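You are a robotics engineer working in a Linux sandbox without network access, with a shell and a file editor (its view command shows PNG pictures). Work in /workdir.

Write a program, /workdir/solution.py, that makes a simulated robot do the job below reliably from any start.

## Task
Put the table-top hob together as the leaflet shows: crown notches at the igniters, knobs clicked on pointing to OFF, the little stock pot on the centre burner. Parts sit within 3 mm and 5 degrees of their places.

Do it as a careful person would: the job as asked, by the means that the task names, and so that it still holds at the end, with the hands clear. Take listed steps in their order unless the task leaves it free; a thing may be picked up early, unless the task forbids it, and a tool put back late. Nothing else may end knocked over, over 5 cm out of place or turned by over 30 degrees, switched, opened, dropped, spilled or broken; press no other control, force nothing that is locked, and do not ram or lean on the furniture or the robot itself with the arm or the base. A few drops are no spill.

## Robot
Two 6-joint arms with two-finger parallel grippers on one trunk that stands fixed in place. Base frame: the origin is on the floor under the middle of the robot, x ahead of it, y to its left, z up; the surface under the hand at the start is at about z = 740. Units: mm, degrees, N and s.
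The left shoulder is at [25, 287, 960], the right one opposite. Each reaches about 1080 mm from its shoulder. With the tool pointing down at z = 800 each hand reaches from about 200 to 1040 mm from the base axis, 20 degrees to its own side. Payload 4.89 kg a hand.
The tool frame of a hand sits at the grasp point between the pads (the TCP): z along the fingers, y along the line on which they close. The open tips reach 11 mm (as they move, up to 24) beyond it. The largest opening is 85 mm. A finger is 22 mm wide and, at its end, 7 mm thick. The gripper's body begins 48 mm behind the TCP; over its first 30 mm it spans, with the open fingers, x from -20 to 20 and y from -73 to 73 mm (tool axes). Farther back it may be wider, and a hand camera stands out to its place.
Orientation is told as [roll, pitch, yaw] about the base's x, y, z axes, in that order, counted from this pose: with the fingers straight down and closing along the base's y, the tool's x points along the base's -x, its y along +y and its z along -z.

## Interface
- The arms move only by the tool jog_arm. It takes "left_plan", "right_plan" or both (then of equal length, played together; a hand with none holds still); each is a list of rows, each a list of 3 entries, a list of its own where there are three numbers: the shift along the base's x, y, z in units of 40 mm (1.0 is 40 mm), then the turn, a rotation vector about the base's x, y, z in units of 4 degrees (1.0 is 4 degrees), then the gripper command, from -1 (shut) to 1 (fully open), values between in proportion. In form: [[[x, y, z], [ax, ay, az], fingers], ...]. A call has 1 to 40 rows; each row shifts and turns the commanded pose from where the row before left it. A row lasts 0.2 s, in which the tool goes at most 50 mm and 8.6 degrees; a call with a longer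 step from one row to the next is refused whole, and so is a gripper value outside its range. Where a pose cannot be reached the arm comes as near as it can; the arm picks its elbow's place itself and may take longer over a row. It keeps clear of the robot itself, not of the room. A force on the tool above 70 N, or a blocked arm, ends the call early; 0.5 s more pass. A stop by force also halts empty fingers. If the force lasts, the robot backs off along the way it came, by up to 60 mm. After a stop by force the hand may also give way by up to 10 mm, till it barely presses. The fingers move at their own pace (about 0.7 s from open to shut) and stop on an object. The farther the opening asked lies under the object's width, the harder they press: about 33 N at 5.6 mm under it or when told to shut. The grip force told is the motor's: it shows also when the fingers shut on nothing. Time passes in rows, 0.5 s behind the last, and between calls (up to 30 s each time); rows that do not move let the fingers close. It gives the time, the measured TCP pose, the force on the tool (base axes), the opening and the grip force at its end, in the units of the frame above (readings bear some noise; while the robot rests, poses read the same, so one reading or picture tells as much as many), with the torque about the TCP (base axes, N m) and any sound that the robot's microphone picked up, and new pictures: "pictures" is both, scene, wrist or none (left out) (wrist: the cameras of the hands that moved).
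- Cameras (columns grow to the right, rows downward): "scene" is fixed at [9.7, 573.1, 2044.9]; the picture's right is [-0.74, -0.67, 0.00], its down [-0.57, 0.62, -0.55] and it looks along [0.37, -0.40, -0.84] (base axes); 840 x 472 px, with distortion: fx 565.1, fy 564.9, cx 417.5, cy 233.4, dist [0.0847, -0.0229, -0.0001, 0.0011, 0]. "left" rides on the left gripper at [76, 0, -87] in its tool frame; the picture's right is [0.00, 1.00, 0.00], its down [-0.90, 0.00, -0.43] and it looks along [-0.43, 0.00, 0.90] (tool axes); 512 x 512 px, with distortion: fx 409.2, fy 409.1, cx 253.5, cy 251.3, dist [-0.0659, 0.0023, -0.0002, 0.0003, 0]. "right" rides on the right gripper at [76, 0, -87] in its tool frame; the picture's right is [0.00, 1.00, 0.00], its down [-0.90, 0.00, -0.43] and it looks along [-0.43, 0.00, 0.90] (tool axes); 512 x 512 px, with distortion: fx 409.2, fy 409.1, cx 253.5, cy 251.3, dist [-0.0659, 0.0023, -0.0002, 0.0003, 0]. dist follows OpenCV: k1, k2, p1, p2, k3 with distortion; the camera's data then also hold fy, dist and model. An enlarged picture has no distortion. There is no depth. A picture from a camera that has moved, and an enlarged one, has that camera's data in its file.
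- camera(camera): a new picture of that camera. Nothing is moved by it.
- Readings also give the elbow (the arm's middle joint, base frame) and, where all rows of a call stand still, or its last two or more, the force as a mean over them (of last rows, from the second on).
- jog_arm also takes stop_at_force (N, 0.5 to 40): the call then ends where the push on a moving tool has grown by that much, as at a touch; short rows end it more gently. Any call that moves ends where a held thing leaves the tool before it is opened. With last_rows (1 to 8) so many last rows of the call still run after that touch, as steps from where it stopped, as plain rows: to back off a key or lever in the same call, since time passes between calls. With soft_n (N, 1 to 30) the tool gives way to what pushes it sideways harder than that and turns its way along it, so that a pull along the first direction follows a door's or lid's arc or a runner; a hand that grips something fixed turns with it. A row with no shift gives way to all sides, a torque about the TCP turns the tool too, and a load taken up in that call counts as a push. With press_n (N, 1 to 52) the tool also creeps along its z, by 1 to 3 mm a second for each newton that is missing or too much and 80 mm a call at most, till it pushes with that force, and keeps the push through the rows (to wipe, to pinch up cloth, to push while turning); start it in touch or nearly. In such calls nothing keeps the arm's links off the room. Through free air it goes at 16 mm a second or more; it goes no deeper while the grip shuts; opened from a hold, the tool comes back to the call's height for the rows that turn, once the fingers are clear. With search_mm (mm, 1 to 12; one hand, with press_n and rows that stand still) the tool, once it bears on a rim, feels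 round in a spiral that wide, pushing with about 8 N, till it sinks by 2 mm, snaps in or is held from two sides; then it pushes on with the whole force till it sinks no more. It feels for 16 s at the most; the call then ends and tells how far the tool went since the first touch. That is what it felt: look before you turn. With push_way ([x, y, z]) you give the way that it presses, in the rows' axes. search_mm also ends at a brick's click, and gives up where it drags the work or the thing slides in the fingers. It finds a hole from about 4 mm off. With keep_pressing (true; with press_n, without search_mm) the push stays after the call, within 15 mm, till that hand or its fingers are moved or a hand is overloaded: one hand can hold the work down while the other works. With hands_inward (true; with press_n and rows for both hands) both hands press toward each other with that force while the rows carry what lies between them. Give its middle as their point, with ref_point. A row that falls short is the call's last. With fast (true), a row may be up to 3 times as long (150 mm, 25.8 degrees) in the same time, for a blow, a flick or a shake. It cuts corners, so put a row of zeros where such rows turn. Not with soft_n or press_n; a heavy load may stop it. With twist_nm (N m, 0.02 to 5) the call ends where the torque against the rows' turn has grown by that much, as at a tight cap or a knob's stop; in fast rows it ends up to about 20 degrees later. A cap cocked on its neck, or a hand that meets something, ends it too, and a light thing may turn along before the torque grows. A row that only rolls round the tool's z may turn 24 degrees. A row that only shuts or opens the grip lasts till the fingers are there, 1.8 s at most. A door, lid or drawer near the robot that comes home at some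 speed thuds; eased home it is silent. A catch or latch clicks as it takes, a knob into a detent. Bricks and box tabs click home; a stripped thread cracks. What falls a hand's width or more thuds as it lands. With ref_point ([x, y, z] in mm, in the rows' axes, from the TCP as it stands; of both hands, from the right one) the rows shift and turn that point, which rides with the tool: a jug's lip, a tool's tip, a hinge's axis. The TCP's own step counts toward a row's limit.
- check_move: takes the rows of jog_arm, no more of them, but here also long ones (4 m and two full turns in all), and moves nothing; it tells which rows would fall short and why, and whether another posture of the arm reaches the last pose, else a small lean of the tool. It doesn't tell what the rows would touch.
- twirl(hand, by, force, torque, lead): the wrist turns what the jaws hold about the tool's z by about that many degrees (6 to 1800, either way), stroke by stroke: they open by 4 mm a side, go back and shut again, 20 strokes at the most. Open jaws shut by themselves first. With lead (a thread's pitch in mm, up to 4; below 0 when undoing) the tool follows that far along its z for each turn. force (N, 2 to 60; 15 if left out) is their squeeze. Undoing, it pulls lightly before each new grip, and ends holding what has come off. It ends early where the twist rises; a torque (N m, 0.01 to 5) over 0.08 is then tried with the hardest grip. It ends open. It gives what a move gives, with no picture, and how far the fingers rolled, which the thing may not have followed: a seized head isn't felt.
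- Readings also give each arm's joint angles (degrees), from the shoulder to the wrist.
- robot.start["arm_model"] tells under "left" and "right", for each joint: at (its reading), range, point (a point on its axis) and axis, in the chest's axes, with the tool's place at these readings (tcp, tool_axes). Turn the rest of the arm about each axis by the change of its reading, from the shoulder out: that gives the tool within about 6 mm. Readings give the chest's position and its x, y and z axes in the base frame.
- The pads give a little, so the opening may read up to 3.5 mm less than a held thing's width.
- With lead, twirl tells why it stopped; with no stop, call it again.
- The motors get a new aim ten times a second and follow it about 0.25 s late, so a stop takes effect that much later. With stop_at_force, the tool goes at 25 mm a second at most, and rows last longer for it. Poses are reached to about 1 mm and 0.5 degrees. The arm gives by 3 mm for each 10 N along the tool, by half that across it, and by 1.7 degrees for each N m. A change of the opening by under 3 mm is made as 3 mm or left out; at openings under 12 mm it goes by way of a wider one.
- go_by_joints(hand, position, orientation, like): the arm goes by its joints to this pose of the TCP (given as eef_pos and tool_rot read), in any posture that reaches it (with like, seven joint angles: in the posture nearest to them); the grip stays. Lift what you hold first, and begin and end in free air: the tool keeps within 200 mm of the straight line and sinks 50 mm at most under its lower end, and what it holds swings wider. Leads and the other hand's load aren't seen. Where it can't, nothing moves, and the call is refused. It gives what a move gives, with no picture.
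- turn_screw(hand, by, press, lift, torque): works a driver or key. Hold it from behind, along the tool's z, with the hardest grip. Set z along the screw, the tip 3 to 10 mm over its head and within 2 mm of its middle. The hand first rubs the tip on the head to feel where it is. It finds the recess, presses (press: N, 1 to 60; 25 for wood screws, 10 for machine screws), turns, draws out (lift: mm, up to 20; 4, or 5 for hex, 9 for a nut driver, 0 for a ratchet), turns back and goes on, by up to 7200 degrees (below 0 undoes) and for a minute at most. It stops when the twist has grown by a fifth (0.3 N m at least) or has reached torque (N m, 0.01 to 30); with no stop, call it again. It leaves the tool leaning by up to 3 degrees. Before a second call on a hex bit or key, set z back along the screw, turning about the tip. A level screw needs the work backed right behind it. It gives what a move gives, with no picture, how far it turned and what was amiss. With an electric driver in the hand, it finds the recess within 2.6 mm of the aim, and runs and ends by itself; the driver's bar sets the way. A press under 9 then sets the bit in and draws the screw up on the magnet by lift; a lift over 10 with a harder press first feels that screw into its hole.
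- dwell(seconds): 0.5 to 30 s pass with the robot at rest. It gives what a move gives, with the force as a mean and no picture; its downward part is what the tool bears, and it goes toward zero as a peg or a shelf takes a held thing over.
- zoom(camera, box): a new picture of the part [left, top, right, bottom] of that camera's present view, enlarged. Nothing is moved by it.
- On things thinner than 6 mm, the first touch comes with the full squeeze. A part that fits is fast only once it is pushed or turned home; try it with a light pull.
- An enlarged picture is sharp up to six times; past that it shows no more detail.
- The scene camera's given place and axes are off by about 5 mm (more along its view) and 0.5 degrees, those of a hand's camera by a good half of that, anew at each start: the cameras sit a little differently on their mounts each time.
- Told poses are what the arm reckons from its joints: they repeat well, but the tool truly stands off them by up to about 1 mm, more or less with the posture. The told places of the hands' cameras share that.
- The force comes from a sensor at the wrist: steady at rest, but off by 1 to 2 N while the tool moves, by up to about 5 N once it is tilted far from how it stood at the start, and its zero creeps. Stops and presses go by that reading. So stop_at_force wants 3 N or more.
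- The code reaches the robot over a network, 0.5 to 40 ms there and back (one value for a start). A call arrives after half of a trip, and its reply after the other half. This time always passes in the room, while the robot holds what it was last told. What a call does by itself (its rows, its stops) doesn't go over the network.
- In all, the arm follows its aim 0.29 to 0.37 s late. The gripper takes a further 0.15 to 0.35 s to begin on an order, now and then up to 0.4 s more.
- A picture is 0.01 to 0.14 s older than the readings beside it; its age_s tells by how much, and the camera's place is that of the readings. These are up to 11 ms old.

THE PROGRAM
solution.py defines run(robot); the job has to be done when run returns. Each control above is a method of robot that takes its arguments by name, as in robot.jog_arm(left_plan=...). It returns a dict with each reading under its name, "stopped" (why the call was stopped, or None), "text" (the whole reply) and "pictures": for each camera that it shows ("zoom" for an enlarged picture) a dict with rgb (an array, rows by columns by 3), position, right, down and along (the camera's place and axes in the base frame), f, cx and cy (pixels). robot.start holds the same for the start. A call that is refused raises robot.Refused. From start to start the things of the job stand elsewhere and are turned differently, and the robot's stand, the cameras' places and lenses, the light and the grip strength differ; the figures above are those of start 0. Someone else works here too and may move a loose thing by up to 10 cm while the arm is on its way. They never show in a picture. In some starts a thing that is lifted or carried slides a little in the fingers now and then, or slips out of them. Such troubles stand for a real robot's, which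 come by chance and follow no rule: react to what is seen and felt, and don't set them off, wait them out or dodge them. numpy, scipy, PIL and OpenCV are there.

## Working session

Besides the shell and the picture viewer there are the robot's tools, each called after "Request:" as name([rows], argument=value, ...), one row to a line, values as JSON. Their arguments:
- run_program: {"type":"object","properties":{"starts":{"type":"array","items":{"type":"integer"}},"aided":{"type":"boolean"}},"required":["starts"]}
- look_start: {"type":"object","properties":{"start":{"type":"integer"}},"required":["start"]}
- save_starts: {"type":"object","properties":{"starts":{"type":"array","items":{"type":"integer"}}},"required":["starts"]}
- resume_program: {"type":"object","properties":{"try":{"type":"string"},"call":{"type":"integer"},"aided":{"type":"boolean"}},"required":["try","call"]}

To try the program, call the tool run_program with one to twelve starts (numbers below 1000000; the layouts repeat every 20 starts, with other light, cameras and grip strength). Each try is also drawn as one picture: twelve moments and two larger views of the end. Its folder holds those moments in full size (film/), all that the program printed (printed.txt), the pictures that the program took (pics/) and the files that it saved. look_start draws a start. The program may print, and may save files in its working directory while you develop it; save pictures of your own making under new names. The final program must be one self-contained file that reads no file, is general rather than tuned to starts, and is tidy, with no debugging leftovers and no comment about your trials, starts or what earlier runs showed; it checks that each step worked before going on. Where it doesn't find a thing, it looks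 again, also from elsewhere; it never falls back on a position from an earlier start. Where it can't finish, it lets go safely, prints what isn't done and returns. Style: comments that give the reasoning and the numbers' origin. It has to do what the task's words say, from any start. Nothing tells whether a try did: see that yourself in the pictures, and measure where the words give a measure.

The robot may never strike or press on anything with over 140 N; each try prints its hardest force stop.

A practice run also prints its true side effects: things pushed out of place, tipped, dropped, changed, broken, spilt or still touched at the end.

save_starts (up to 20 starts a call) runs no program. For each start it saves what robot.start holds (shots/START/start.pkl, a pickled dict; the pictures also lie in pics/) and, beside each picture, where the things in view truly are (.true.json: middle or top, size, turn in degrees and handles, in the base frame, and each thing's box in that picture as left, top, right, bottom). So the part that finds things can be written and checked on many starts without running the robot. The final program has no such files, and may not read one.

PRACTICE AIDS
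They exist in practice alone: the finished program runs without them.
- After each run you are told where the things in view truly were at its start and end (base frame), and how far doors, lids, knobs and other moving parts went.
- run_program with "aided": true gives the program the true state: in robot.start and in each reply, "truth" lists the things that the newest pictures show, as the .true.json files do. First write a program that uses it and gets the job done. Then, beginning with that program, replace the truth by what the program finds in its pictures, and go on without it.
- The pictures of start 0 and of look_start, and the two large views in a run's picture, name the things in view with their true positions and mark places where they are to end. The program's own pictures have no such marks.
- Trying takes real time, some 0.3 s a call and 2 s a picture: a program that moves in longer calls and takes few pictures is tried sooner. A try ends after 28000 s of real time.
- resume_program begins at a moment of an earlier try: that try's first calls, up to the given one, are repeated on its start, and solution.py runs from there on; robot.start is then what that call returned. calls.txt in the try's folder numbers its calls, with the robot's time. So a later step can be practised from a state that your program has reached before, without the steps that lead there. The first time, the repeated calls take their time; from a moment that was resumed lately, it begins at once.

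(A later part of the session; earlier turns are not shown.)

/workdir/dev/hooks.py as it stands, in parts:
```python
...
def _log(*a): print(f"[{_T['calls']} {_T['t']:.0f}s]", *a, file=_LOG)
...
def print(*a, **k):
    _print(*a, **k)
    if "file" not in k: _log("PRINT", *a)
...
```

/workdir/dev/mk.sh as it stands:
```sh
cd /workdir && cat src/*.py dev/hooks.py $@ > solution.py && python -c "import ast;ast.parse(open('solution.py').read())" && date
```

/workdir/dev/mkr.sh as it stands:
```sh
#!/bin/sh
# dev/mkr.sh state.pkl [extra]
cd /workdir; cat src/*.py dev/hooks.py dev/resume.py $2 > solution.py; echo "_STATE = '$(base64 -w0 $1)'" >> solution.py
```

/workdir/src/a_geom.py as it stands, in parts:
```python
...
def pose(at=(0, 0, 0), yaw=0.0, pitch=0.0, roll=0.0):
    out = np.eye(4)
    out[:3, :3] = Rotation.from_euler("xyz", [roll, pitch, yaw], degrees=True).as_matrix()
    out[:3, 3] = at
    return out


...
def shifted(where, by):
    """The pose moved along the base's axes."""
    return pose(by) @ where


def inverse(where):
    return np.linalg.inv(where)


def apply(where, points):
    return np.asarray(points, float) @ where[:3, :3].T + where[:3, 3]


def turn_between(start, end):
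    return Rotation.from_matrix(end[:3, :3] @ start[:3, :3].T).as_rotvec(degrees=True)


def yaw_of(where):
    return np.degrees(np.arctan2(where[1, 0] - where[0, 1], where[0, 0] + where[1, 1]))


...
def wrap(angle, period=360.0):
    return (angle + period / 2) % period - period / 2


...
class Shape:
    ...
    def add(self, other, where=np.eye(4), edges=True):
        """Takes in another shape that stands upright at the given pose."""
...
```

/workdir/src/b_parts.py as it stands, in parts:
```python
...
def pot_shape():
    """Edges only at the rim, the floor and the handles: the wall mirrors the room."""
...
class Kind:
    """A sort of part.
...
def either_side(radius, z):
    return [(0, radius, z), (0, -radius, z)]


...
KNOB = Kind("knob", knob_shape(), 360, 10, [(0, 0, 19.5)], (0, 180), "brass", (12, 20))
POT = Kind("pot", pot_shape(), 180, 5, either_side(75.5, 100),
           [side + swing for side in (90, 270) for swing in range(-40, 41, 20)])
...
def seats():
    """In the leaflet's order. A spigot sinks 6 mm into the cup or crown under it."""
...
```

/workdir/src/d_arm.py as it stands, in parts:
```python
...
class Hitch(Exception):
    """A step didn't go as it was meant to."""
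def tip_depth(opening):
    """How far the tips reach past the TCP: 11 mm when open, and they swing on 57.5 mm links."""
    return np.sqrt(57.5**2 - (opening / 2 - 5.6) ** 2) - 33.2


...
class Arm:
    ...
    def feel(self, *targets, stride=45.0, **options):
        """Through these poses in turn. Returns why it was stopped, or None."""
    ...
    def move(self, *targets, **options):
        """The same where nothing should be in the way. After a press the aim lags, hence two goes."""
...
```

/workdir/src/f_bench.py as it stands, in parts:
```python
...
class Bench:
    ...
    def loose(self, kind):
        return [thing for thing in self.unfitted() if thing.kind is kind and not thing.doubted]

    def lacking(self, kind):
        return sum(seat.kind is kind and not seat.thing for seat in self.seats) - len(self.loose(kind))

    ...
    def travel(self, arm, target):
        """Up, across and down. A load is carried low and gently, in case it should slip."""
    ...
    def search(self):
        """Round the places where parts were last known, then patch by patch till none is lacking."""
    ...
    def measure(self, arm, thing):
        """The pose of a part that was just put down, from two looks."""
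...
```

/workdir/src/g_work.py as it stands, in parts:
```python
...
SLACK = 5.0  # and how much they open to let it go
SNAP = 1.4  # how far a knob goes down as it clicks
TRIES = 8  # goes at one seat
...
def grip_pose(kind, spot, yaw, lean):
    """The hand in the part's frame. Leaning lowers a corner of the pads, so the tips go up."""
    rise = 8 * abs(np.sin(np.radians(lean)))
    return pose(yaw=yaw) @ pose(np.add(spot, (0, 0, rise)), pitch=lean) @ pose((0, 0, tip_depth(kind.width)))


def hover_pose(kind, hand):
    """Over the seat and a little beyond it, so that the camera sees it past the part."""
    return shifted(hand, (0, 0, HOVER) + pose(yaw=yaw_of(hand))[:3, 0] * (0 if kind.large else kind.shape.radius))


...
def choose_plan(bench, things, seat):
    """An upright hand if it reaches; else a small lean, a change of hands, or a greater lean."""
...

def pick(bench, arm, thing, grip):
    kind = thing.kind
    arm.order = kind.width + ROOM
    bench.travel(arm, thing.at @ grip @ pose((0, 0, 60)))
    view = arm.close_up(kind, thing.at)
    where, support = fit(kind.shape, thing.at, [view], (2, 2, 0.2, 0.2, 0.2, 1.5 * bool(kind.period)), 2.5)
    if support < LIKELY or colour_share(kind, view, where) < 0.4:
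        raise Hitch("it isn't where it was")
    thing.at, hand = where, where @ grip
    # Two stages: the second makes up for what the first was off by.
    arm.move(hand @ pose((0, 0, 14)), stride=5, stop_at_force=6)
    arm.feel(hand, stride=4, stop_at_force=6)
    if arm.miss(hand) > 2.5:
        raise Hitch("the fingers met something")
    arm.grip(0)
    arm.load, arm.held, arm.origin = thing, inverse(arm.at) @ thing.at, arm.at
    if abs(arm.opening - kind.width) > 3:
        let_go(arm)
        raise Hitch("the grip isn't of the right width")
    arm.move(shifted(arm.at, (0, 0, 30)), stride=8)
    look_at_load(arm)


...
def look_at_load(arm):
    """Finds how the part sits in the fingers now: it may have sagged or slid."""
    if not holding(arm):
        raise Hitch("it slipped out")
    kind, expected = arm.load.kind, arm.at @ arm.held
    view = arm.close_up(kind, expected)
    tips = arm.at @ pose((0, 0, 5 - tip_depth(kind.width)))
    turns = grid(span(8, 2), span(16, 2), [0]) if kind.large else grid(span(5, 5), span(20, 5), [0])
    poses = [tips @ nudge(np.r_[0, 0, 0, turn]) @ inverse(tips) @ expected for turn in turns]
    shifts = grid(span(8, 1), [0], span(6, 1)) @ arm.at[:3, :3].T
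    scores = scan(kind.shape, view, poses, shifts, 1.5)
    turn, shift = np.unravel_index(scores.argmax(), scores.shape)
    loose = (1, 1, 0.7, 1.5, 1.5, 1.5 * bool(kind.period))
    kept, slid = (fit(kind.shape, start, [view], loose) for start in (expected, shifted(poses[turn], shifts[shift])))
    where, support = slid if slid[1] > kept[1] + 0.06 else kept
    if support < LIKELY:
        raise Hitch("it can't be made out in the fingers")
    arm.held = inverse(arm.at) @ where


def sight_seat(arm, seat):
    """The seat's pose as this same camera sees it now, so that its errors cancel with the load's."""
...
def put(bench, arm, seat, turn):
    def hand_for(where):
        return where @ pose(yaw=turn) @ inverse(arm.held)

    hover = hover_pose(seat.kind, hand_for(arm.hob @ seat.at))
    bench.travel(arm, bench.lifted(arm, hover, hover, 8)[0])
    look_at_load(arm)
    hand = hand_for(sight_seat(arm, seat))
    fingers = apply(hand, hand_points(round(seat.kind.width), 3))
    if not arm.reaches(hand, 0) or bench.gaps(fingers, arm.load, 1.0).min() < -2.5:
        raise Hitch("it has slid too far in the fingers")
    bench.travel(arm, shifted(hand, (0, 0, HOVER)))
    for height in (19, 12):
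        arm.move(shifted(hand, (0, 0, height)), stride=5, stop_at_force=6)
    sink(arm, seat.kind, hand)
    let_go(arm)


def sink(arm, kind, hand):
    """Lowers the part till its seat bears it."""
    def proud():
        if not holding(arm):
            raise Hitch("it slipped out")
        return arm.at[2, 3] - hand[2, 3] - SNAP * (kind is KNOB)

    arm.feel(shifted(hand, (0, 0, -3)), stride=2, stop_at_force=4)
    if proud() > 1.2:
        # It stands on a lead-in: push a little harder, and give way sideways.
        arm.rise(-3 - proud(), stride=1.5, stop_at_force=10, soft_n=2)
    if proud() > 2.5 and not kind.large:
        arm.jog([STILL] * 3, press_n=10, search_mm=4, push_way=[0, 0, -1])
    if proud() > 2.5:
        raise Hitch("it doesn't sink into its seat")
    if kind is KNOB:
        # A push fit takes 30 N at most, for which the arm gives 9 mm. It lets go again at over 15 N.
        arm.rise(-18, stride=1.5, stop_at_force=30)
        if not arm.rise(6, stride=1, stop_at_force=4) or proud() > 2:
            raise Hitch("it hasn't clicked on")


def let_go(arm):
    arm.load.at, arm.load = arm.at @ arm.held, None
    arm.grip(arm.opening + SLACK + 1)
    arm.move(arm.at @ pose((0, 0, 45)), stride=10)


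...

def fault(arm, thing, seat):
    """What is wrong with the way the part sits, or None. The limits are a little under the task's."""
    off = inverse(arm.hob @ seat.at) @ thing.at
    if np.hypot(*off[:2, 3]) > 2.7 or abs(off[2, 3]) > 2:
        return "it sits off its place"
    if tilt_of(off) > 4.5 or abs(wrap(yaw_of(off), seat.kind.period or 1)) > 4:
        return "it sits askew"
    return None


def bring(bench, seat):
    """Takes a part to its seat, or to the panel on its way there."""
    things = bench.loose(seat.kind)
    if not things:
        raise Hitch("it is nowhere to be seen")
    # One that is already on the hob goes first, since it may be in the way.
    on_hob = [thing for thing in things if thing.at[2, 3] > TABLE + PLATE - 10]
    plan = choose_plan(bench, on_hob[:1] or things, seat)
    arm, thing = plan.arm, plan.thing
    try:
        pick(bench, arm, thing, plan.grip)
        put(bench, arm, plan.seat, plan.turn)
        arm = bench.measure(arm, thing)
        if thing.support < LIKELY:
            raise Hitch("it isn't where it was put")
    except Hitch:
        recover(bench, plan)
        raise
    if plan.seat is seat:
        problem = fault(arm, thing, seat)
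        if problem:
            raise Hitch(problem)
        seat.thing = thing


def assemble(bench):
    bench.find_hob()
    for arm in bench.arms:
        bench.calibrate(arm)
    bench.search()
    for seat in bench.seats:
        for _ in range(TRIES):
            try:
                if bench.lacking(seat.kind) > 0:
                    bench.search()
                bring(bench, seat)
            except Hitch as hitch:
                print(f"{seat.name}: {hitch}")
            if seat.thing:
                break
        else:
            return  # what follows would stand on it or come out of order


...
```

View /tmp/a.png

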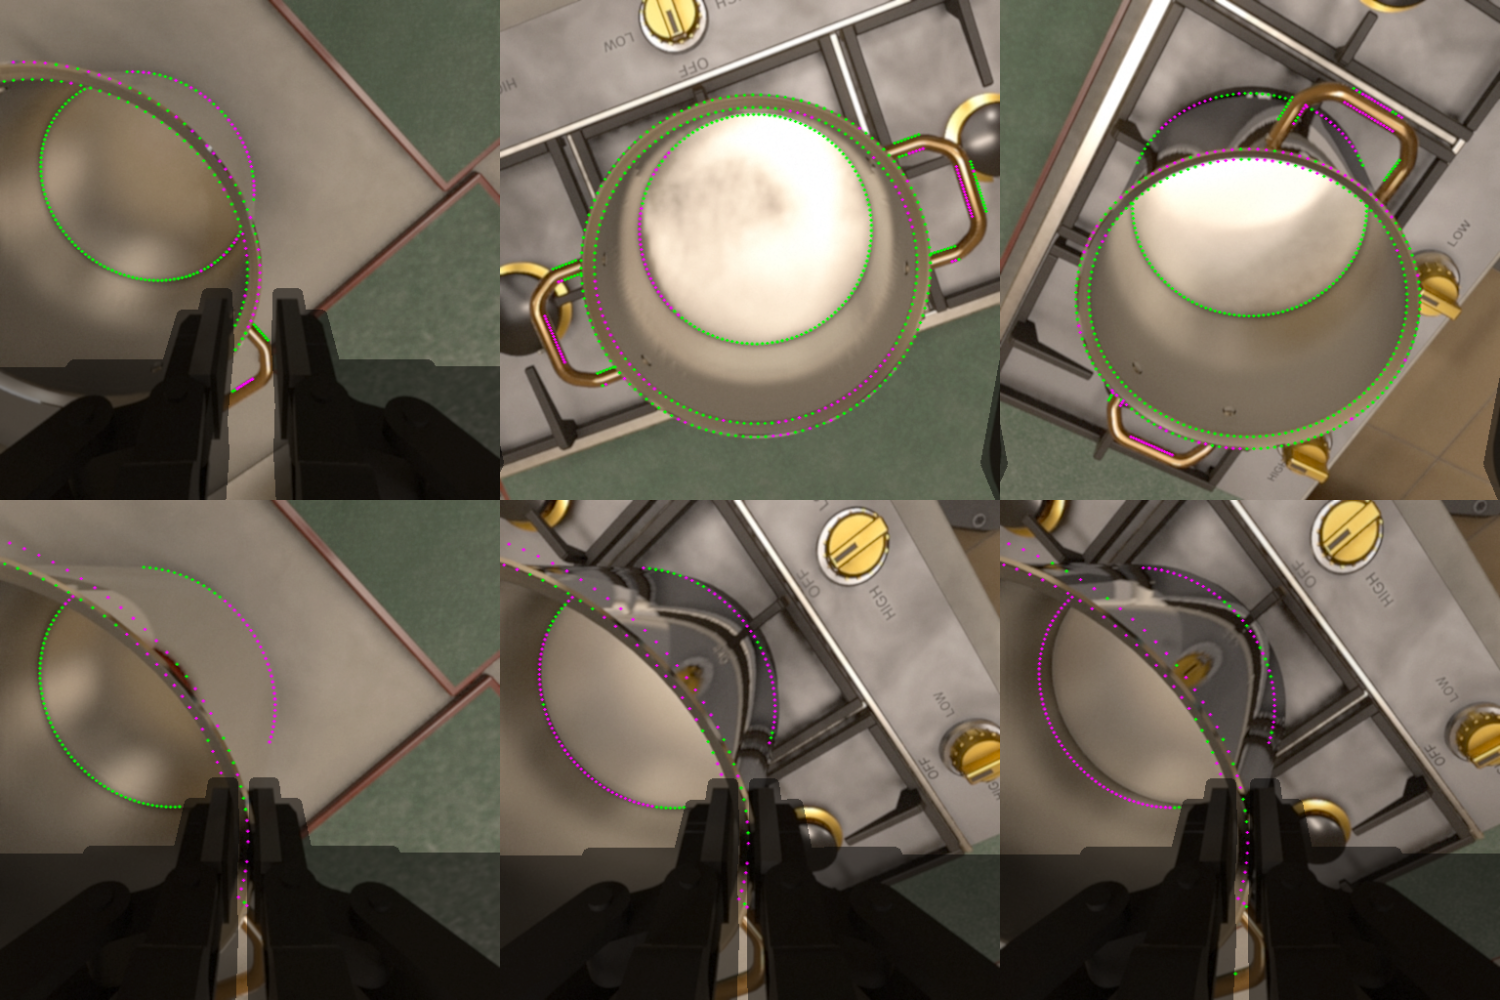

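```bash
cd /workdir; python3 - <<'EOF'
def sub(f, a, b, n=1):
    s=open(f).read(); assert s.count(a)>=1, (f,a); open(f,'w').write(s.replace(a,b,n))
sub('src/b_parts.py','''POT = Kind("pot", pot_shape(), 180, 5, either_side(75.5, 100),''','''POT = Kind("pot", pot_shape(), 180, 6.5, either_side(71.5, 93),''')
sub('src/g_work.py','''    return pose(yaw=yaw) @ pose(np.add(spot, (0, 0, rise)), pitch=lean) @ pose((0, 0, tip_depth(kind.width)))
''','''    cant = -CANT * np.sign(spot[1]) if kind is POT else 0
    return pose(yaw=yaw) @ pose(np.add(spot, (0, 0, rise)), 0, lean, cant) @ pose((0, 0, tip_depth(kind.width)))
''')
sub('src/g_work.py','''SNAP = 1.4''','''CANT = 7.0  # the pot's lip stands out 4 mm, so a pad that lies on lip and wall over 32 mm leans by this
SNAP = 1.4''')
sub('src/g_work.py','def pick(bench','def take(bench')
sub('src/g_work.py','''        raise Hitch("the grip isn't of the right width")
    arm.move(shifted(arm.at, (0, 0, 30)), stride=8)
    look_at_load(arm)
''','''        raise Hitch("the grip isn't of the right width")
''')
sub('src/g_work.py','''    hover = hover_pose(seat.kind''','''    arm.move(shifted(arm.at, (0, 0, 30)), stride=8)
    look_at_load(arm)
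    hover = hover_pose(seat.kind''')
sub('src/g_work.py','''        pick(bench, arm, thing, plan.grip)
''','''        take(bench, arm, thing, plan.grip)
''')
EOF
cat > /tmp/x.py <<'EOF'
def _go(b):
    seat=b.seats[-1]; thing=b.things[-1]
    for rep in range(3):
        plan=choose_plan(b,[thing],seat); arm=plan.arm
        take(b,arm,thing,plan.grip); held=arm.held
        arm.move(shifted(arm.at,(0,0,30)),stride=8); _log("lifted",arm.reply[arm.side+"_moment"],arm.reply[arm.side+"_contact_force"],arm.opening)
        try: look_at_load(arm)
        except Hitch as h: _log(h)
        arm.held=held
        hand=arm.hob@seat.at@pose(yaw=plan.turn)@inverse(held)
        if rep==0: b.travel(arm,shifted(hand,(0,0,28)))
        else: arm.move(shifted(hand,(0,0,28)))
        try: look_at_load(arm)
        except Hitch as h: _log(h)
        arm.held=held
        arm.move(shifted(hand,(0,0,14)),stride=5)
        arm.feel(shifted(hand,(0,0,-4)),stride=2,stop_at_force=8); _log("SUNK",(arm.at-hand)[:3,3].round(2))
        let_go(arm); b.measure(arm,thing); fault(arm,thing,seat)
        # slide
        plan=choose_plan(b,[thing],seat); arm=plan.arm
        take(b,arm,thing,plan.grip)
        off=inverse(arm.hob@seat.at)@thing.at
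        goal=arm.hob@seat.at@pose((0,0,off[2,3]),yaw_of(off)-wrap(yaw_of(off),180))
        hand=goal@inverse(arm.held)
        arm.feel(hand,stride=1,stop_at_force=20); _log("SLID",(arm.at-hand)[:3,3].round(2),turn_between(hand,arm.at).round(1))
        let_go(arm); b.measure(arm,thing); fault(arm,thing,seat)
EOF
sh dev/mkr.sh dev/s014_570.pkl /tmp/x.py
```

```text
(no output)
```

Request:
resume_program(try="014_start1", call=570)

```text
start 1: the program ran to its end; ended at 1306 s after 87 calls; force stops 0; side effects: none; picture: runs/015_start1/film.png
truly, at the start (base frame, mm): table-top hob middle [555.0, 70.0, 781.0], turned -90.0 degrees; small burner crown middle [612.0, -409.0, 758.0], turned -173.0 degrees; small burner cover middle [695.0, -263.0, 755.0], turned -90.0 degrees; medium burner crown middle [610.0, -263.0, 758.0], turned 140.0 degrees; medium burner cover middle [734.0, -488.0, 746.0], turned -15.0 degrees; big burner crown middle [445.0, 447.0, 758.0], turned -176.0 degrees; ring burner cover middle [613.0, 440.0, 755.0], turned -90.0 degrees; inner burner crown middle [707.0, 485.0, 758.0], turned -90.0 degrees; inner burner cover middle [785.0, 589.0, 746.0], turned -94.0 degrees; side grate middle [825.0, 267.0, 771.0], turned -90.0 degrees; ringed centre grate middle [825.0, -105.0, 771.0], turned -90.0 degrees; side grate middle [825.0, 92.0, 771.0], turned -90.0 degrees; knob bezel middle [523.0, -241.0, 753.0], turned -90.0 degrees; knob bezel middle [523.0, -310.0, 753.0], turned -90.0 degrees; knob bezel middle [411.0, -380.0, 753.0], turned 84.0 degrees; little stock pot middle [878.0, -361.0, 803.0], turned -98.0 degrees
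truly, at the end (base frame, mm): table-top hob middle [555.0, 70.0, 781.0], turned -90.0 degrees; small burner crown middle [588.0, 237.0, 816.0], turned -90.0 degrees; small burner cover middle [588.0, 238.0, 826.0], turned -90.0 degrees; medium burner crown middle [588.0, -97.0, 816.0], turned -91.0 degrees; medium burner cover middle [588.0, -97.0, 826.0], turned -15.0 degrees; big burner crown middle [586.0, 70.0, 816.0], turned -89.0 degrees; ring burner cover middle [586.0, 70.0, 826.0], turned -118.0 degrees; side grate middle [587.0, 237.0, 825.0], turned -90.0 degrees; ringed centre grate middle [588.0, 70.0, 825.0], turned -90.0 degrees; side grate middle [587.0, -97.0, 825.0], turned -90.0 degrees; knob bezel middle [443.0, -97.0, 807.0], turned -90.0 degrees; knob bezel middle [443.0, 70.0, 807.0], turned -90.0 degrees; knob bezel middle [443.0, 238.0, 807.0], turned 80.0 degrees; little stock pot middle [586.0, 68.0, 911.0], turned -93.0 degrees; brass control knob middle [443.0, 70.0, 827.0], turned -90.0 degrees; brass control knob middle [443.0, 237.0, 827.0], turned -90.0 degrees
```

```bash
cd /workdir; cat > dev/lg.sh <<'EOF'
#!/bin/sh
sed -E 's/,? ?"?.?stopped in row[^]]*\]/ STOP]/; s/stop_at_force/saf/' "$@" | cut -c1-175
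EOF
chmod +x dev/lg.sh; dev/lg.sh runs/015_start1/log.txt | grep -v -E "fit <gen|fit take|refine|saf': 6" | head -70
```

```text
[0 0s] PLAN pot -> pot right [ 290.44 -430.51  -62.5 ] y172.4 t0.0 grip [ 57.04 -47.86 117.07] y-130.0 t7.0 turn -180 merit 19.3 cpu 0.5
[5 1122s]   jog right 2 {} [ 240.11 -375.05   53.92] y42.1 t6.7 F [0.4, 0.6, 0.9] w 7.2 []
[6 1125s] lifted [0.4, 0.08, 0.04] [-1.8, -0.1, -7.7] 7.2
[7 1125s]   held [  -2.26  -60.05 -124.06] y130.1 t6.5 moved [-2.39  1.1   0.65] [ 0. -0. -0.]
[9 1134s]   held [  -2.12  -60.03 -123.95] y130.4 t6.5 moved [-2.25  1.12  0.77] [ 0.  -0.1  0.3]
[11 1141s]   jog right 13 {'saf': 8} [-57.31  48.16 161.  ] y49.9 t6.6 F [-2.2, 0.3, 0.7] w 7.2 []
[11 1141s] SUNK [-0.19 -0.16 -1.03]
[12 1143s]   jog right 2 {} [-57.41  48.16 161.1 ] y49.9 t6.6 F [-1.0, -0.1, -0.4] w 12.8 []
[17 1155s] RESULT pot [-2.66 -1.29  0.24] y178.2 t0.1 s0.64 it sits off its place
[17 1155s] PLAN pot -> pot right [-2.66 -1.29 45.24] y178.2 t0.1 grip [ 57.04 -47.86 117.07] y-130.0 t7.0 turn -180 merit 19.8 cpu 0.7
[22 1166s]   jog right 2 {} [-58.31  48.76 162.  ] y48.4 t6.8 F [-0.3, -0.5, 0.6] w 6.7 []
[23 1168s]   jog right 5 {'saf': 20} [-57.01  47.96 161.9 ] y50.0 t6.7 F [-1.4, 0.0, -0.3] w 7.2 []
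[23 1168s] SLID [ 0.17 -0.47 -0.38] [ 0.  -0.2 -0.2]
[24 1170s]   jog right 2 {} [-57.01  48.06 161.9 ] y50.0 t7.2 F [-0.7, -0.4, -0.3] w 13.6 []
[29 1182s] RESULT pot [-2.4  -1.46 -0.35] y177.6 t0.2 s0.60 it sits off its place
[29 1182s] PLAN pot -> pot right [-2.4  -1.46 44.65] y177.6 t0.2 grip [ 57.04 -47.86 117.07] y-130.0 t7.0 turn -180 merit 19.8 cpu 0.7
[34 1193s]   jog right 2 {} [-56.91  48.46 161.1 ] y47.5 t6.8 F [-0.1, 0.3, -0.5] w 6.7 []
[35 1195s] lifted [0.36, 0.23, 0.03] [-1.0, -0.1, -7.2] 6.7
[36 1195s]   held [  -2.37  -60.14 -123.93] y130.9 t6.5 moved [-2.38  0.09  0.44] [-0.  -0.   0.9]
[38 1198s]   held [  -2.41  -60.25 -124.31] y131.2 t6.5 moved [-2.41 -0.03  0.06] [-0.  -0.1  1.1]
[40 1205s]   jog right 12 {'saf': 8} [-57.11  47.96 161.1 ] y50.0 t6.8 F [0.5, -0.6, -4.9] w 6.7 [ STOP]
[40 1205s] SUNK [-0.63  0.16 -0.61]
[41 1206s]   jog right 2 {} [-57.11  48.06 161.1 ] y50.0 t6.8 F [-0.2, -0.1, -0.4] w 12.8 []
[46 1218s] RESULT pot [-2.31 -1.38  0.02] y178.1 t0.1 s0.64 None
[46 1218s] PLAN pot -> pot right [-2.31 -1.38 45.02] y178.1 t0.1 grip [ 57.04 -47.86 117.07] y-130.0 t7.0 turn -180 merit 19.8 cpu 0.7
[51 1230s]   jog right 2 {} [-57.31  48.46 161.9 ] y48.5 t6.8 F [-0.1, 0.1, -0.8] w 7.2 []
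[52 1231s]   jog right 2 {'saf': 20} [-57.31  47.16 161.8 ] y50.4 t6.6 F [-3.1, -0.5, 0.4] w 7.2 []
[52 1231s] SLID [-0.44 -0.75 -0.41] [ 0.1 -0.1 -0.1]
[53 1232s]   jog right 2 {} [-56.61  47.76 161.81] y50.4 t6.6 F [-1.0, 0.0, -0.4] w 12.8 []
[58 1244s] RESULT pot [-2.27 -1.86 -0.21] y177.9 t0.1 s0.62 it sits off its place
[58 1244s] PLAN pot -> pot right [-2.27 -1.86 44.79] y177.9 t0.1 grip [ 57.04 -47.86 117.07] y-130.0 t7.0 turn -180 merit 19.8 cpu 0.7
[63 1256s]   jog right 2 {} [-57.21  48.16 161.8 ] y47.9 t6.8 F [-1.8, 1.5, -0.4] w 6.7 []
[64 1258s] lifted [0.4, 0.22, 0.03] [-1.0, -0.5, -8.0] 6.7
[65 1258s]   held [  -2.95  -60.08 -124.94] y131.2 t6.6 moved [-2.06  0.44  0.12] [ 0.  -0.2  1.4]
[67 1261s]   held [  -3.14  -59.6  -125.26] y131.0 t6.8 moved [-2.24  0.92 -0.2 ] [ 0.2 -0.1  1.2]
[69 1267s]   jog right 13 {'saf': 8} [-56.91  48.06 162.  ] y50.2 t6.8 F [-0.7, -1.0, -6.2] w 6.7 [ STOP]
[69 1267s] SUNK [-0.02  0.06 -0.3 ]
[70 1268s]   jog right 2 {} [-56.91  48.06 162.  ] y50.4 t6.8 F [-1.5, -0.4, -0.5] w 12.8 []
[75 1280s] RESULT pot [-1.89 -1.02  0.21] y178.3 t0.1 s0.62 None
[75 1280s] PLAN pot -> pot right [-1.89 -1.02 45.21] y178.3 t0.1 grip [ 57.04 -47.86 117.07] y-130.0 t7.0 turn -180 merit 19.8 cpu 0.7
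[80 1292s]   jog right 2 {} [-57.41  48.06 161.9 ] y48.5 t6.8 F [-0.4, 1.2, 0.1] w 6.7 []
[81 1293s]   jog right 2 {'saf': 20} [-57.41  47.36 161.9 ] y49.8 t6.7 F [-1.9, -0.2, 0.1] w 6.7 []
[81 1293s] SLID [-0.64 -0.1  -0.31] [ 0.  -0.2 -0.4]
[82 1294s]   jog right 2 {} [-57.11  47.46 161.9 ] y49.8 t7.1 F [-1.1, -0.4, -0.7] w 12.5 []
[87 1306s] RESULT pot [-2.97 -2.54  0.18] y177.0 t0.1 s0.64 it sits off its place
```

```bash
cd /workdir; grep -h -E "CAL|fit calibrate" runs/010_start0/log.txt runs/014_start1/log.txt | cut -c1-200; grep -h -E "PLAN|sight_seat" runs/014_start1/log.txt | head -32 | cut -c1-130
```

```text
[15 25s]   fit calibrate [5, 7, 9, 11, 13, 15] [ 1.47 -1.53  0.13] y-0.0 t0.5 d [ 1.47 -1.53  0.13] [-0.1 -0.5 -0. ] s0.83
[15 25s]   fit calibrate [5, 7, 9, 11, 13, 15] [ 1.47 -1.54  0.14] y-0.0 t0.5 d [-0.01 -0.01  0.01] [ 0. -0.  0.] s0.83
[18 36s]   fit calibrate [5, 7, 9, 11, 13, 15] [ 1.52 -1.5  -0.74] y0.0 t0.5 d [0.04 0.04 0.  ] [0.  0.1 0.1] s0.83
[18 36s] CAL left [587.48  20.32 802.51] [-0.    0.09  0.05] [-0.14 -1.34  1.47]
[31 61s]   fit calibrate [21, 23, 25, 27, 29, 31] [0.   0.35 1.45] y0.0 t0.1 d [0.   0.35 1.45] [-0.  -0.1  0. ] s0.83
[31 61s]   fit calibrate [21, 23, 25, 27, 29, 31] [-0.    0.35  1.44] y0.0 t0.1 d [-0.    0.01 -0.01] [-0. -0. -0.] s0.83
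[34 72s]   fit calibrate [21, 23, 25, 27, 29, 31] [0.04 0.32 0.56] y-0.0 t0.1 d [ 0.04 -0.04  0.  ] [-0.   0.1 -0.1] s0.83
[34 72s] CAL right [587.52  20.63 803.07] [-0.06  0.07  0.02] [ 1.77 -0.46  4.07]
[15 25s]   fit calibrate [5, 7, 9, 11, 13, 15] [ 5.61  1.89 -0.22] y-0.2 t0.4 d [ 5.61  1.89 -0.22] [ 0.1 -0.3 -0.2] s0.82
[15 25s]   fit calibrate [5, 7, 9, 11, 13, 15] [ 5.6   1.9  -0.22] y-0.2 t0.4 d [-0.01  0.01  0.  ] [-0.  0.  0.] s0.83
[19 38s]   fit calibrate [5, 7, 9, 11, 13, 15] [ 5.6   1.9  -0.25] y-0.2 t0.3 d [0. 0. 0.] [0. 0. 0.] s0.83
[19 38s] CAL left [587.69  70.07 802.41] [0.02 0.13 0.02] [1.32 1.54 1.78]
[32 64s]   fit calibrate [22, 24, 26, 28, 30, 32] [0.39 0.09 0.47] y-0.1 t0.0 d [0.39 0.09 0.47] [ 0.  -0.  -0.1] s0.79
[32 64s]   fit calibrate [22, 24, 26, 28, 30, 32] [0.39 0.09 0.47] y-0.1 t0.0 d [-0.  0. -0.] [0. 0. 0.] s0.79
[36 76s]   fit calibrate [22, 24, 26, 28, 30, 32] [0.4  0.07 0.14] y-0.1 t0.0 d [ 0.01 -0.02  0.  ] [-0.  0. -0.] s0.79
[36 76s] CAL right [588.09  70.14 802.55] [ 0.02  0.13 -0.06] [ 2.35 -1.33  3.27]
[192 248s] PLAN big crown -> big crown left [-144.2   376.48  -54.29] y-86.5 t0.1 grip [-28.99 -28.99  35.75] y135.0 t0.0 turn 0 m
[203 274s]   fit sight_seat [203] [-0.33 -0.29  3.99] y0.1 t0.0 d [ 0.07 -0.22  0.13] [ 0. -0. -0.] s0.93
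[213 298s] PLAN inner crown -> inner crown left [117.91 414.84 -54.02] y0.1 t0.1 grip [ 0.    0.   33.74] y15.0 t0.0 turn 0 merit 
[223 320s]   fit sight_seat [223] [-0.22 -0.12  8.87] y0.1 t0.0 d [ 0.18 -0.05  0.01] [ 0. -0. -0.] s0.88
[234 342s] PLAN medium crown -> medium crown right [  22.77 -333.16  -53.59] y-130.4 t0.1 grip [ 0.    0.   31.75] y135.0 t0.0 tur
[245 369s]   fit sight_seat [245] [   0.15 -167.25    4.01] y-0.0 t0.0 d [ 0.15 -0.25  0.01] [ 0.  0. -0.] s0.81
[255 391s] PLAN small crown -> small crown right [  24.78 -479.08  -53.48] y-83.3 t0.1 grip [ 0.    0.   33.47] y150.0 t0.0 turn 0
[267 421s]   fit sight_seat [267] [ -0.71 166.81   3.92] y-0.0 t0.0 d [-0.71 -0.19 -0.08] [ 0.  0. -0.] s0.78
[277 444s] PLAN ring cover -> ring cover left [ 23.95 369.72 -54.42] y0.1 t0.1 grip [  0.   -40.    29.85] y0.0 t0.0 turn 330 meri
[288 470s]   fit sight_seat [288] [-0.08 -0.94 16.63] y0.1 t0.0 d [ 0.32 -0.87 -0.22] [ 0. -0. -0.] s0.78
[298 490s] PLAN inner cover -> inner cover left [195.6  519.08 -62.96] y0.1 t0.1 grip [ 0.    0.   28.72] y-30.0 t0.0 turn -30 mer
[308 512s]   fit sight_seat [308] [ 0.31  0.21 22.06] y0.1 t0.0 d [0.71 0.28 0.2 ] [ 0. -0. -0.] s0.61
[318 531s] PLAN medium cover -> medium cover right [ 146.36 -558.03  -62.32] y0.1 t0.1 grip [ 0.    0.   23.41] y-15.0 t0.0 turn 0
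[331 566s]   fit sight_seat [331] [   0.65 -166.88   16.83] y-0.0 t0.0 d [ 0.65  0.12 -0.17] [ 0.  0. -0.] s0.82
[341 586s] PLAN small cover -> small cover right [ 107.65 -332.32  -53.53] y0.1 t0.1 grip [ 0.    0.   25.28] y15.0 t0.0 turn 0 me
[353 616s]   fit sight_seat [353] [ -0.16 167.38  16.93] y-0.0 t0.0 d [-0.16  0.38 -0.07] [ 0.  0. -0.] s0.77
[363 636s] PLAN left grate -> left grate left [236.55 196.93 -53.51] y0.1 t0.1 grip [-45.     0.    56.25] y0.0 t0.0 turn 0 merit 
[385 685s] PLAN middle grate -> middle grate right [ 237.34 -174.52  -53.14] y-0.0 t0.1 grip [-48.     0.    56.25] y0.0 t0.0 turn
[409 748s] PLAN right grate -> right grate right [237.18  21.45 -54.81] y0.1 t0.1 grip [-45.     0.    56.25] y0.0 t0.0 turn 0 mer
[430 794s] PLAN left bezel -> left bezel left [-176.26 -450.16  -53.93] y0.1 t0.1 grip [ 0.   0.  23.7] y-45.0 t0.0 turn 0 merit 1
[442 828s]   fit sight_seat [442] [-145.36  166.69   -0.32] y0.1 t0.0 d [ 0.28 -0.04 -0.2 ] [ 0. -0. -0.] s0.79
[453 851s] PLAN middle bezel -> middle bezel left [ -64.14 -380.24  -53.78] y0.1 t0.1 grip [ 0.   0.  23.7] y-45.0 t0.0 turn 0 mer
[465 878s]   fit sight_seat [465] [-145.09   -0.15   -0.31] y0.1 t0.0 d [ 0.31  0.12 -0.18] [ 0. -0. -0.] s0.81
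[476 901s] PLAN right bezel -> right bezel left [ -64.26 -311.26  -54.12] y0.1 t0.1 grip [ 0.   0.  23.7] y-60.0 t0.0 turn 0 merit
[488 926s]   fit sight_seat [488] [-144.58 -167.19   -0.32] y0.1 t0.0 d [ 0.58  0.09 -0.19] [ 0. -0. -0.] s0.83
[499 949s] PLAN left knob -> left knob right [-126.45 -347.97  -54.51] y-101.8 t0.1 grip [ 0.   0.  43.8] y180.0 t0.0 turn 0 merit
[510 975s]   fit sight_seat [510] [-144.92  167.06    9.33] y-0.0 t0.0 d [0.08 0.06 0.33] [ 0.  0. -0.] s0.51
[523 1004s] PLAN middle knob -> middle knob left [-190.1  -312.91  -56.78] y155.5 t17.0 grip [ 0.   0.  43.8] y180.0 t0.0 turn 0 m
[534 1033s]   fit sight_seat [534] [-144.74   -1.11    9.12] y0.1 t0.0 d [ 0.66 -0.83  0.25] [ 0. -0. -0.] s0.46
[546 1060s] PLAN right knob -> right knob right [ -71.98 -550.91  -62.24] y12.3 t0.1 grip [ 0.   0.  43.8] y0.0 t0.0 turn 0 merit 
[558 1087s]   fit sight_seat [558] [-144.89 -167.14    9.16] y-0.0 t0.0 d [ 0.11 -0.14  0.16] [ 0.  0. -0.] s0.55
[570 1110s] PLAN pot -> pot right [ 290.44 -430.51  -62.5 ] y172.4 t0.1 grip [ 57.84 -48.53 124.22] y-130.0 t0.0 turn -180 merit 1
```

```bash
cd /workdir; python3 - <<'EOF'
def sub(f, a, b, n=1):
    s=open(f).read(); assert s.count(a)>=1, (f,a); open(f,'w').write(s.replace(a,b,n))
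sub('src/g_work.py','''    arm.held = inverse(arm.at) @ where


def sight''','''    if kind is POT:
        # No handle shows, but a pot that has gone sideways has swung about the fingers.
        (x0, y0, _), (x1, y1, _) = (apply(inverse(at), tips[:3, 3]) for at in (expected, where))
        where = where @ pose(yaw=np.degrees(np.arctan2(y1, x1) - np.arctan2(y0, x0)))
    arm.held = inverse(arm.at) @ where


def sight''')
sub('src/g_work.py','''def fault(arm, thing, seat):
    """What is wrong with the way the part sits, or None. The limits are a little under the task's."""
    off = inverse(arm.hob @ seat.at) @ thing.at
    if np.hypot(*off[:2, 3]) > 2.7 or abs(off[2, 3]) > 2:''','''def fault(arm, thing, seat):
    """What is wrong with the way the part sits, or None. The limits are a little under the task's.

    Nothing centres the pot, so there the limit also leaves a millimetre for the error in measuring.
    """
    off = inverse(arm.hob @ seat.at) @ thing.at
    if np.hypot(*off[:2, 3]) > (2.0 if seat.kind is POT else 2.7) or abs(off[2, 3]) > 2:''')
sub('src/g_work.py','''    arm.feel(shifted(hand, (0, 0, -3)), stride=2, stop_at_force=4)
''','''    arm.feel(shifted(hand, (0, 0, -3)), stride=2, stop_at_force=7 if kind is POT else 4)  # it weighs 7 N
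''')
EOF
sh dev/mkr.sh dev/s014_570.pkl
```

```text
(no output)
```

Request:
resume_program(try="014_start1", call=570)

```text
start 1: the program ran to its end; ended at 1162 s after 20 calls; force stops 0; side effects: none; picture: runs/016_start1/film.png
truly, at the start (base frame, mm): table-top hob middle [555.0, 70.0, 781.0], turned -90.0 degrees; small burner crown middle [612.0, -409.0, 758.0], turned -173.0 degrees; small burner cover middle [695.0, -263.0, 755.0], turned -90.0 degrees; medium burner crown middle [610.0, -263.0, 758.0], turned 140.0 degrees; medium burner cover middle [734.0, -488.0, 746.0], turned -15.0 degrees; big burner crown middle [445.0, 447.0, 758.0], turned -176.0 degrees; ring burner cover middle [613.0, 440.0, 755.0], turned -90.0 degrees; inner burner crown middle [707.0, 485.0, 758.0], turned -90.0 degrees; inner burner cover middle [785.0, 589.0, 746.0], turned -94.0 degrees; side grate middle [825.0, 267.0, 771.0], turned -90.0 degrees; ringed centre grate middle [825.0, -105.0, 771.0], turned -90.0 degrees; side grate middle [825.0, 92.0, 771.0], turned -90.0 degrees; knob bezel middle [523.0, -241.0, 753.0], turned -90.0 degrees; knob bezel middle [523.0, -310.0, 753.0], turned -90.0 degrees; knob bezel middle [411.0, -380.0, 753.0], turned 84.0 degrees; little stock pot middle [878.0, -361.0, 803.0], turned -98.0 degrees
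truly, at the end (base frame, mm): table-top hob middle [555.0, 70.0, 781.0], turned -90.0 degrees; small burner crown middle [588.0, 237.0, 816.0], turned -90.0 degrees; small burner cover middle [588.0, 238.0, 826.0], turned -90.0 degrees; medium burner crown middle [588.0, -97.0, 816.0], turned -91.0 degrees; medium burner cover middle [588.0, -97.0, 826.0], turned -15.0 degrees; big burner crown middle [586.0, 70.0, 816.0], turned -89.0 degrees; side grate middle [587.0, 237.0, 825.0], turned -90.0 degrees; ringed centre grate middle [588.0, 70.0, 825.0], turned -90.0 degrees; side grate middle [587.0, -97.0, 825.0], turned -90.0 degrees; knob bezel middle [443.0, -97.0, 807.0], turned -90.0 degrees; knob bezel middle [443.0, 70.0, 807.0], turned -90.0 degrees; knob bezel middle [443.0, 238.0, 807.0], turned 80.0 degrees; little stock pot middle [588.0, 71.0, 911.0], turned -90.0 degrees; brass control knob middle [443.0, 70.0, 827.0], turned -90.0 degrees; brass control knob middle [443.0, 237.0, 827.0], turned -90.0 degrees; brass control knob middle [443.0, -97.0, 827.0], turned -90.0 degrees
big crown: it is nowhere to be seen
inner crown: it is nowhere to be seen
medium crown: it is nowhere to be seen
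small crown: it is nowhere to be seen
ring cover: it is nowhere to be seen
inner cover: it is nowhere to be seen
medium cover: it is nowhere to be seen
small cover: it is nowhere to be seen
left grate: it is nowhere to be seen
middle grate: it is nowhere to be seen
right grate: it is nowhere to be seen
left bezel: it is nowhere to be seen
middle bezel: it is nowhere to be seen
right bezel: it is nowhere to be seen
left knob: it is nowhere to be seen
middle knob: it is nowhere to be seen
right knob: it is nowhere to be seen
```

```bash
cd /workdir; python3 - <<'EOF'
def sub(f, a, b, n=1):
    s=open(f).read(); assert s.count(a)>=1, (f,a); open(f,'w').write(s.replace(a,b,n))
sub('src/g_work.py','''        for _ in range(TRIES):
            try:
                if bench.lacking(seat.kind) > 0:
                    bench.search()
                bring(bench, seat)
            except Hitch as hitch:
                print(f"{seat.name}: {hitch}")
            if seat.thing:
                break
        else:
            return  # what follows would stand on it or come out of order
''','''        tries = 0
        while not seat.thing:
            tries += 1
            if tries > TRIES:
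                return  # what follows would stand on it or come out of order
            if bench.lacking(seat.kind) > 0:
                bench.search()
            if not bench.loose(seat.kind):
                raise Hitch(f"{seat.name}: it is nowhere to be seen")
            try:
                bring(bench, seat)
            except Hitch as hitch:
                print(f"{seat.name}: {hitch}")
''')
sub('src/g_work.py','''    if not things:
        raise Hitch("it is nowhere to be seen")
''','')
EOF
sh dev/mk.sh
```

```text
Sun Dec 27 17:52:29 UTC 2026
```

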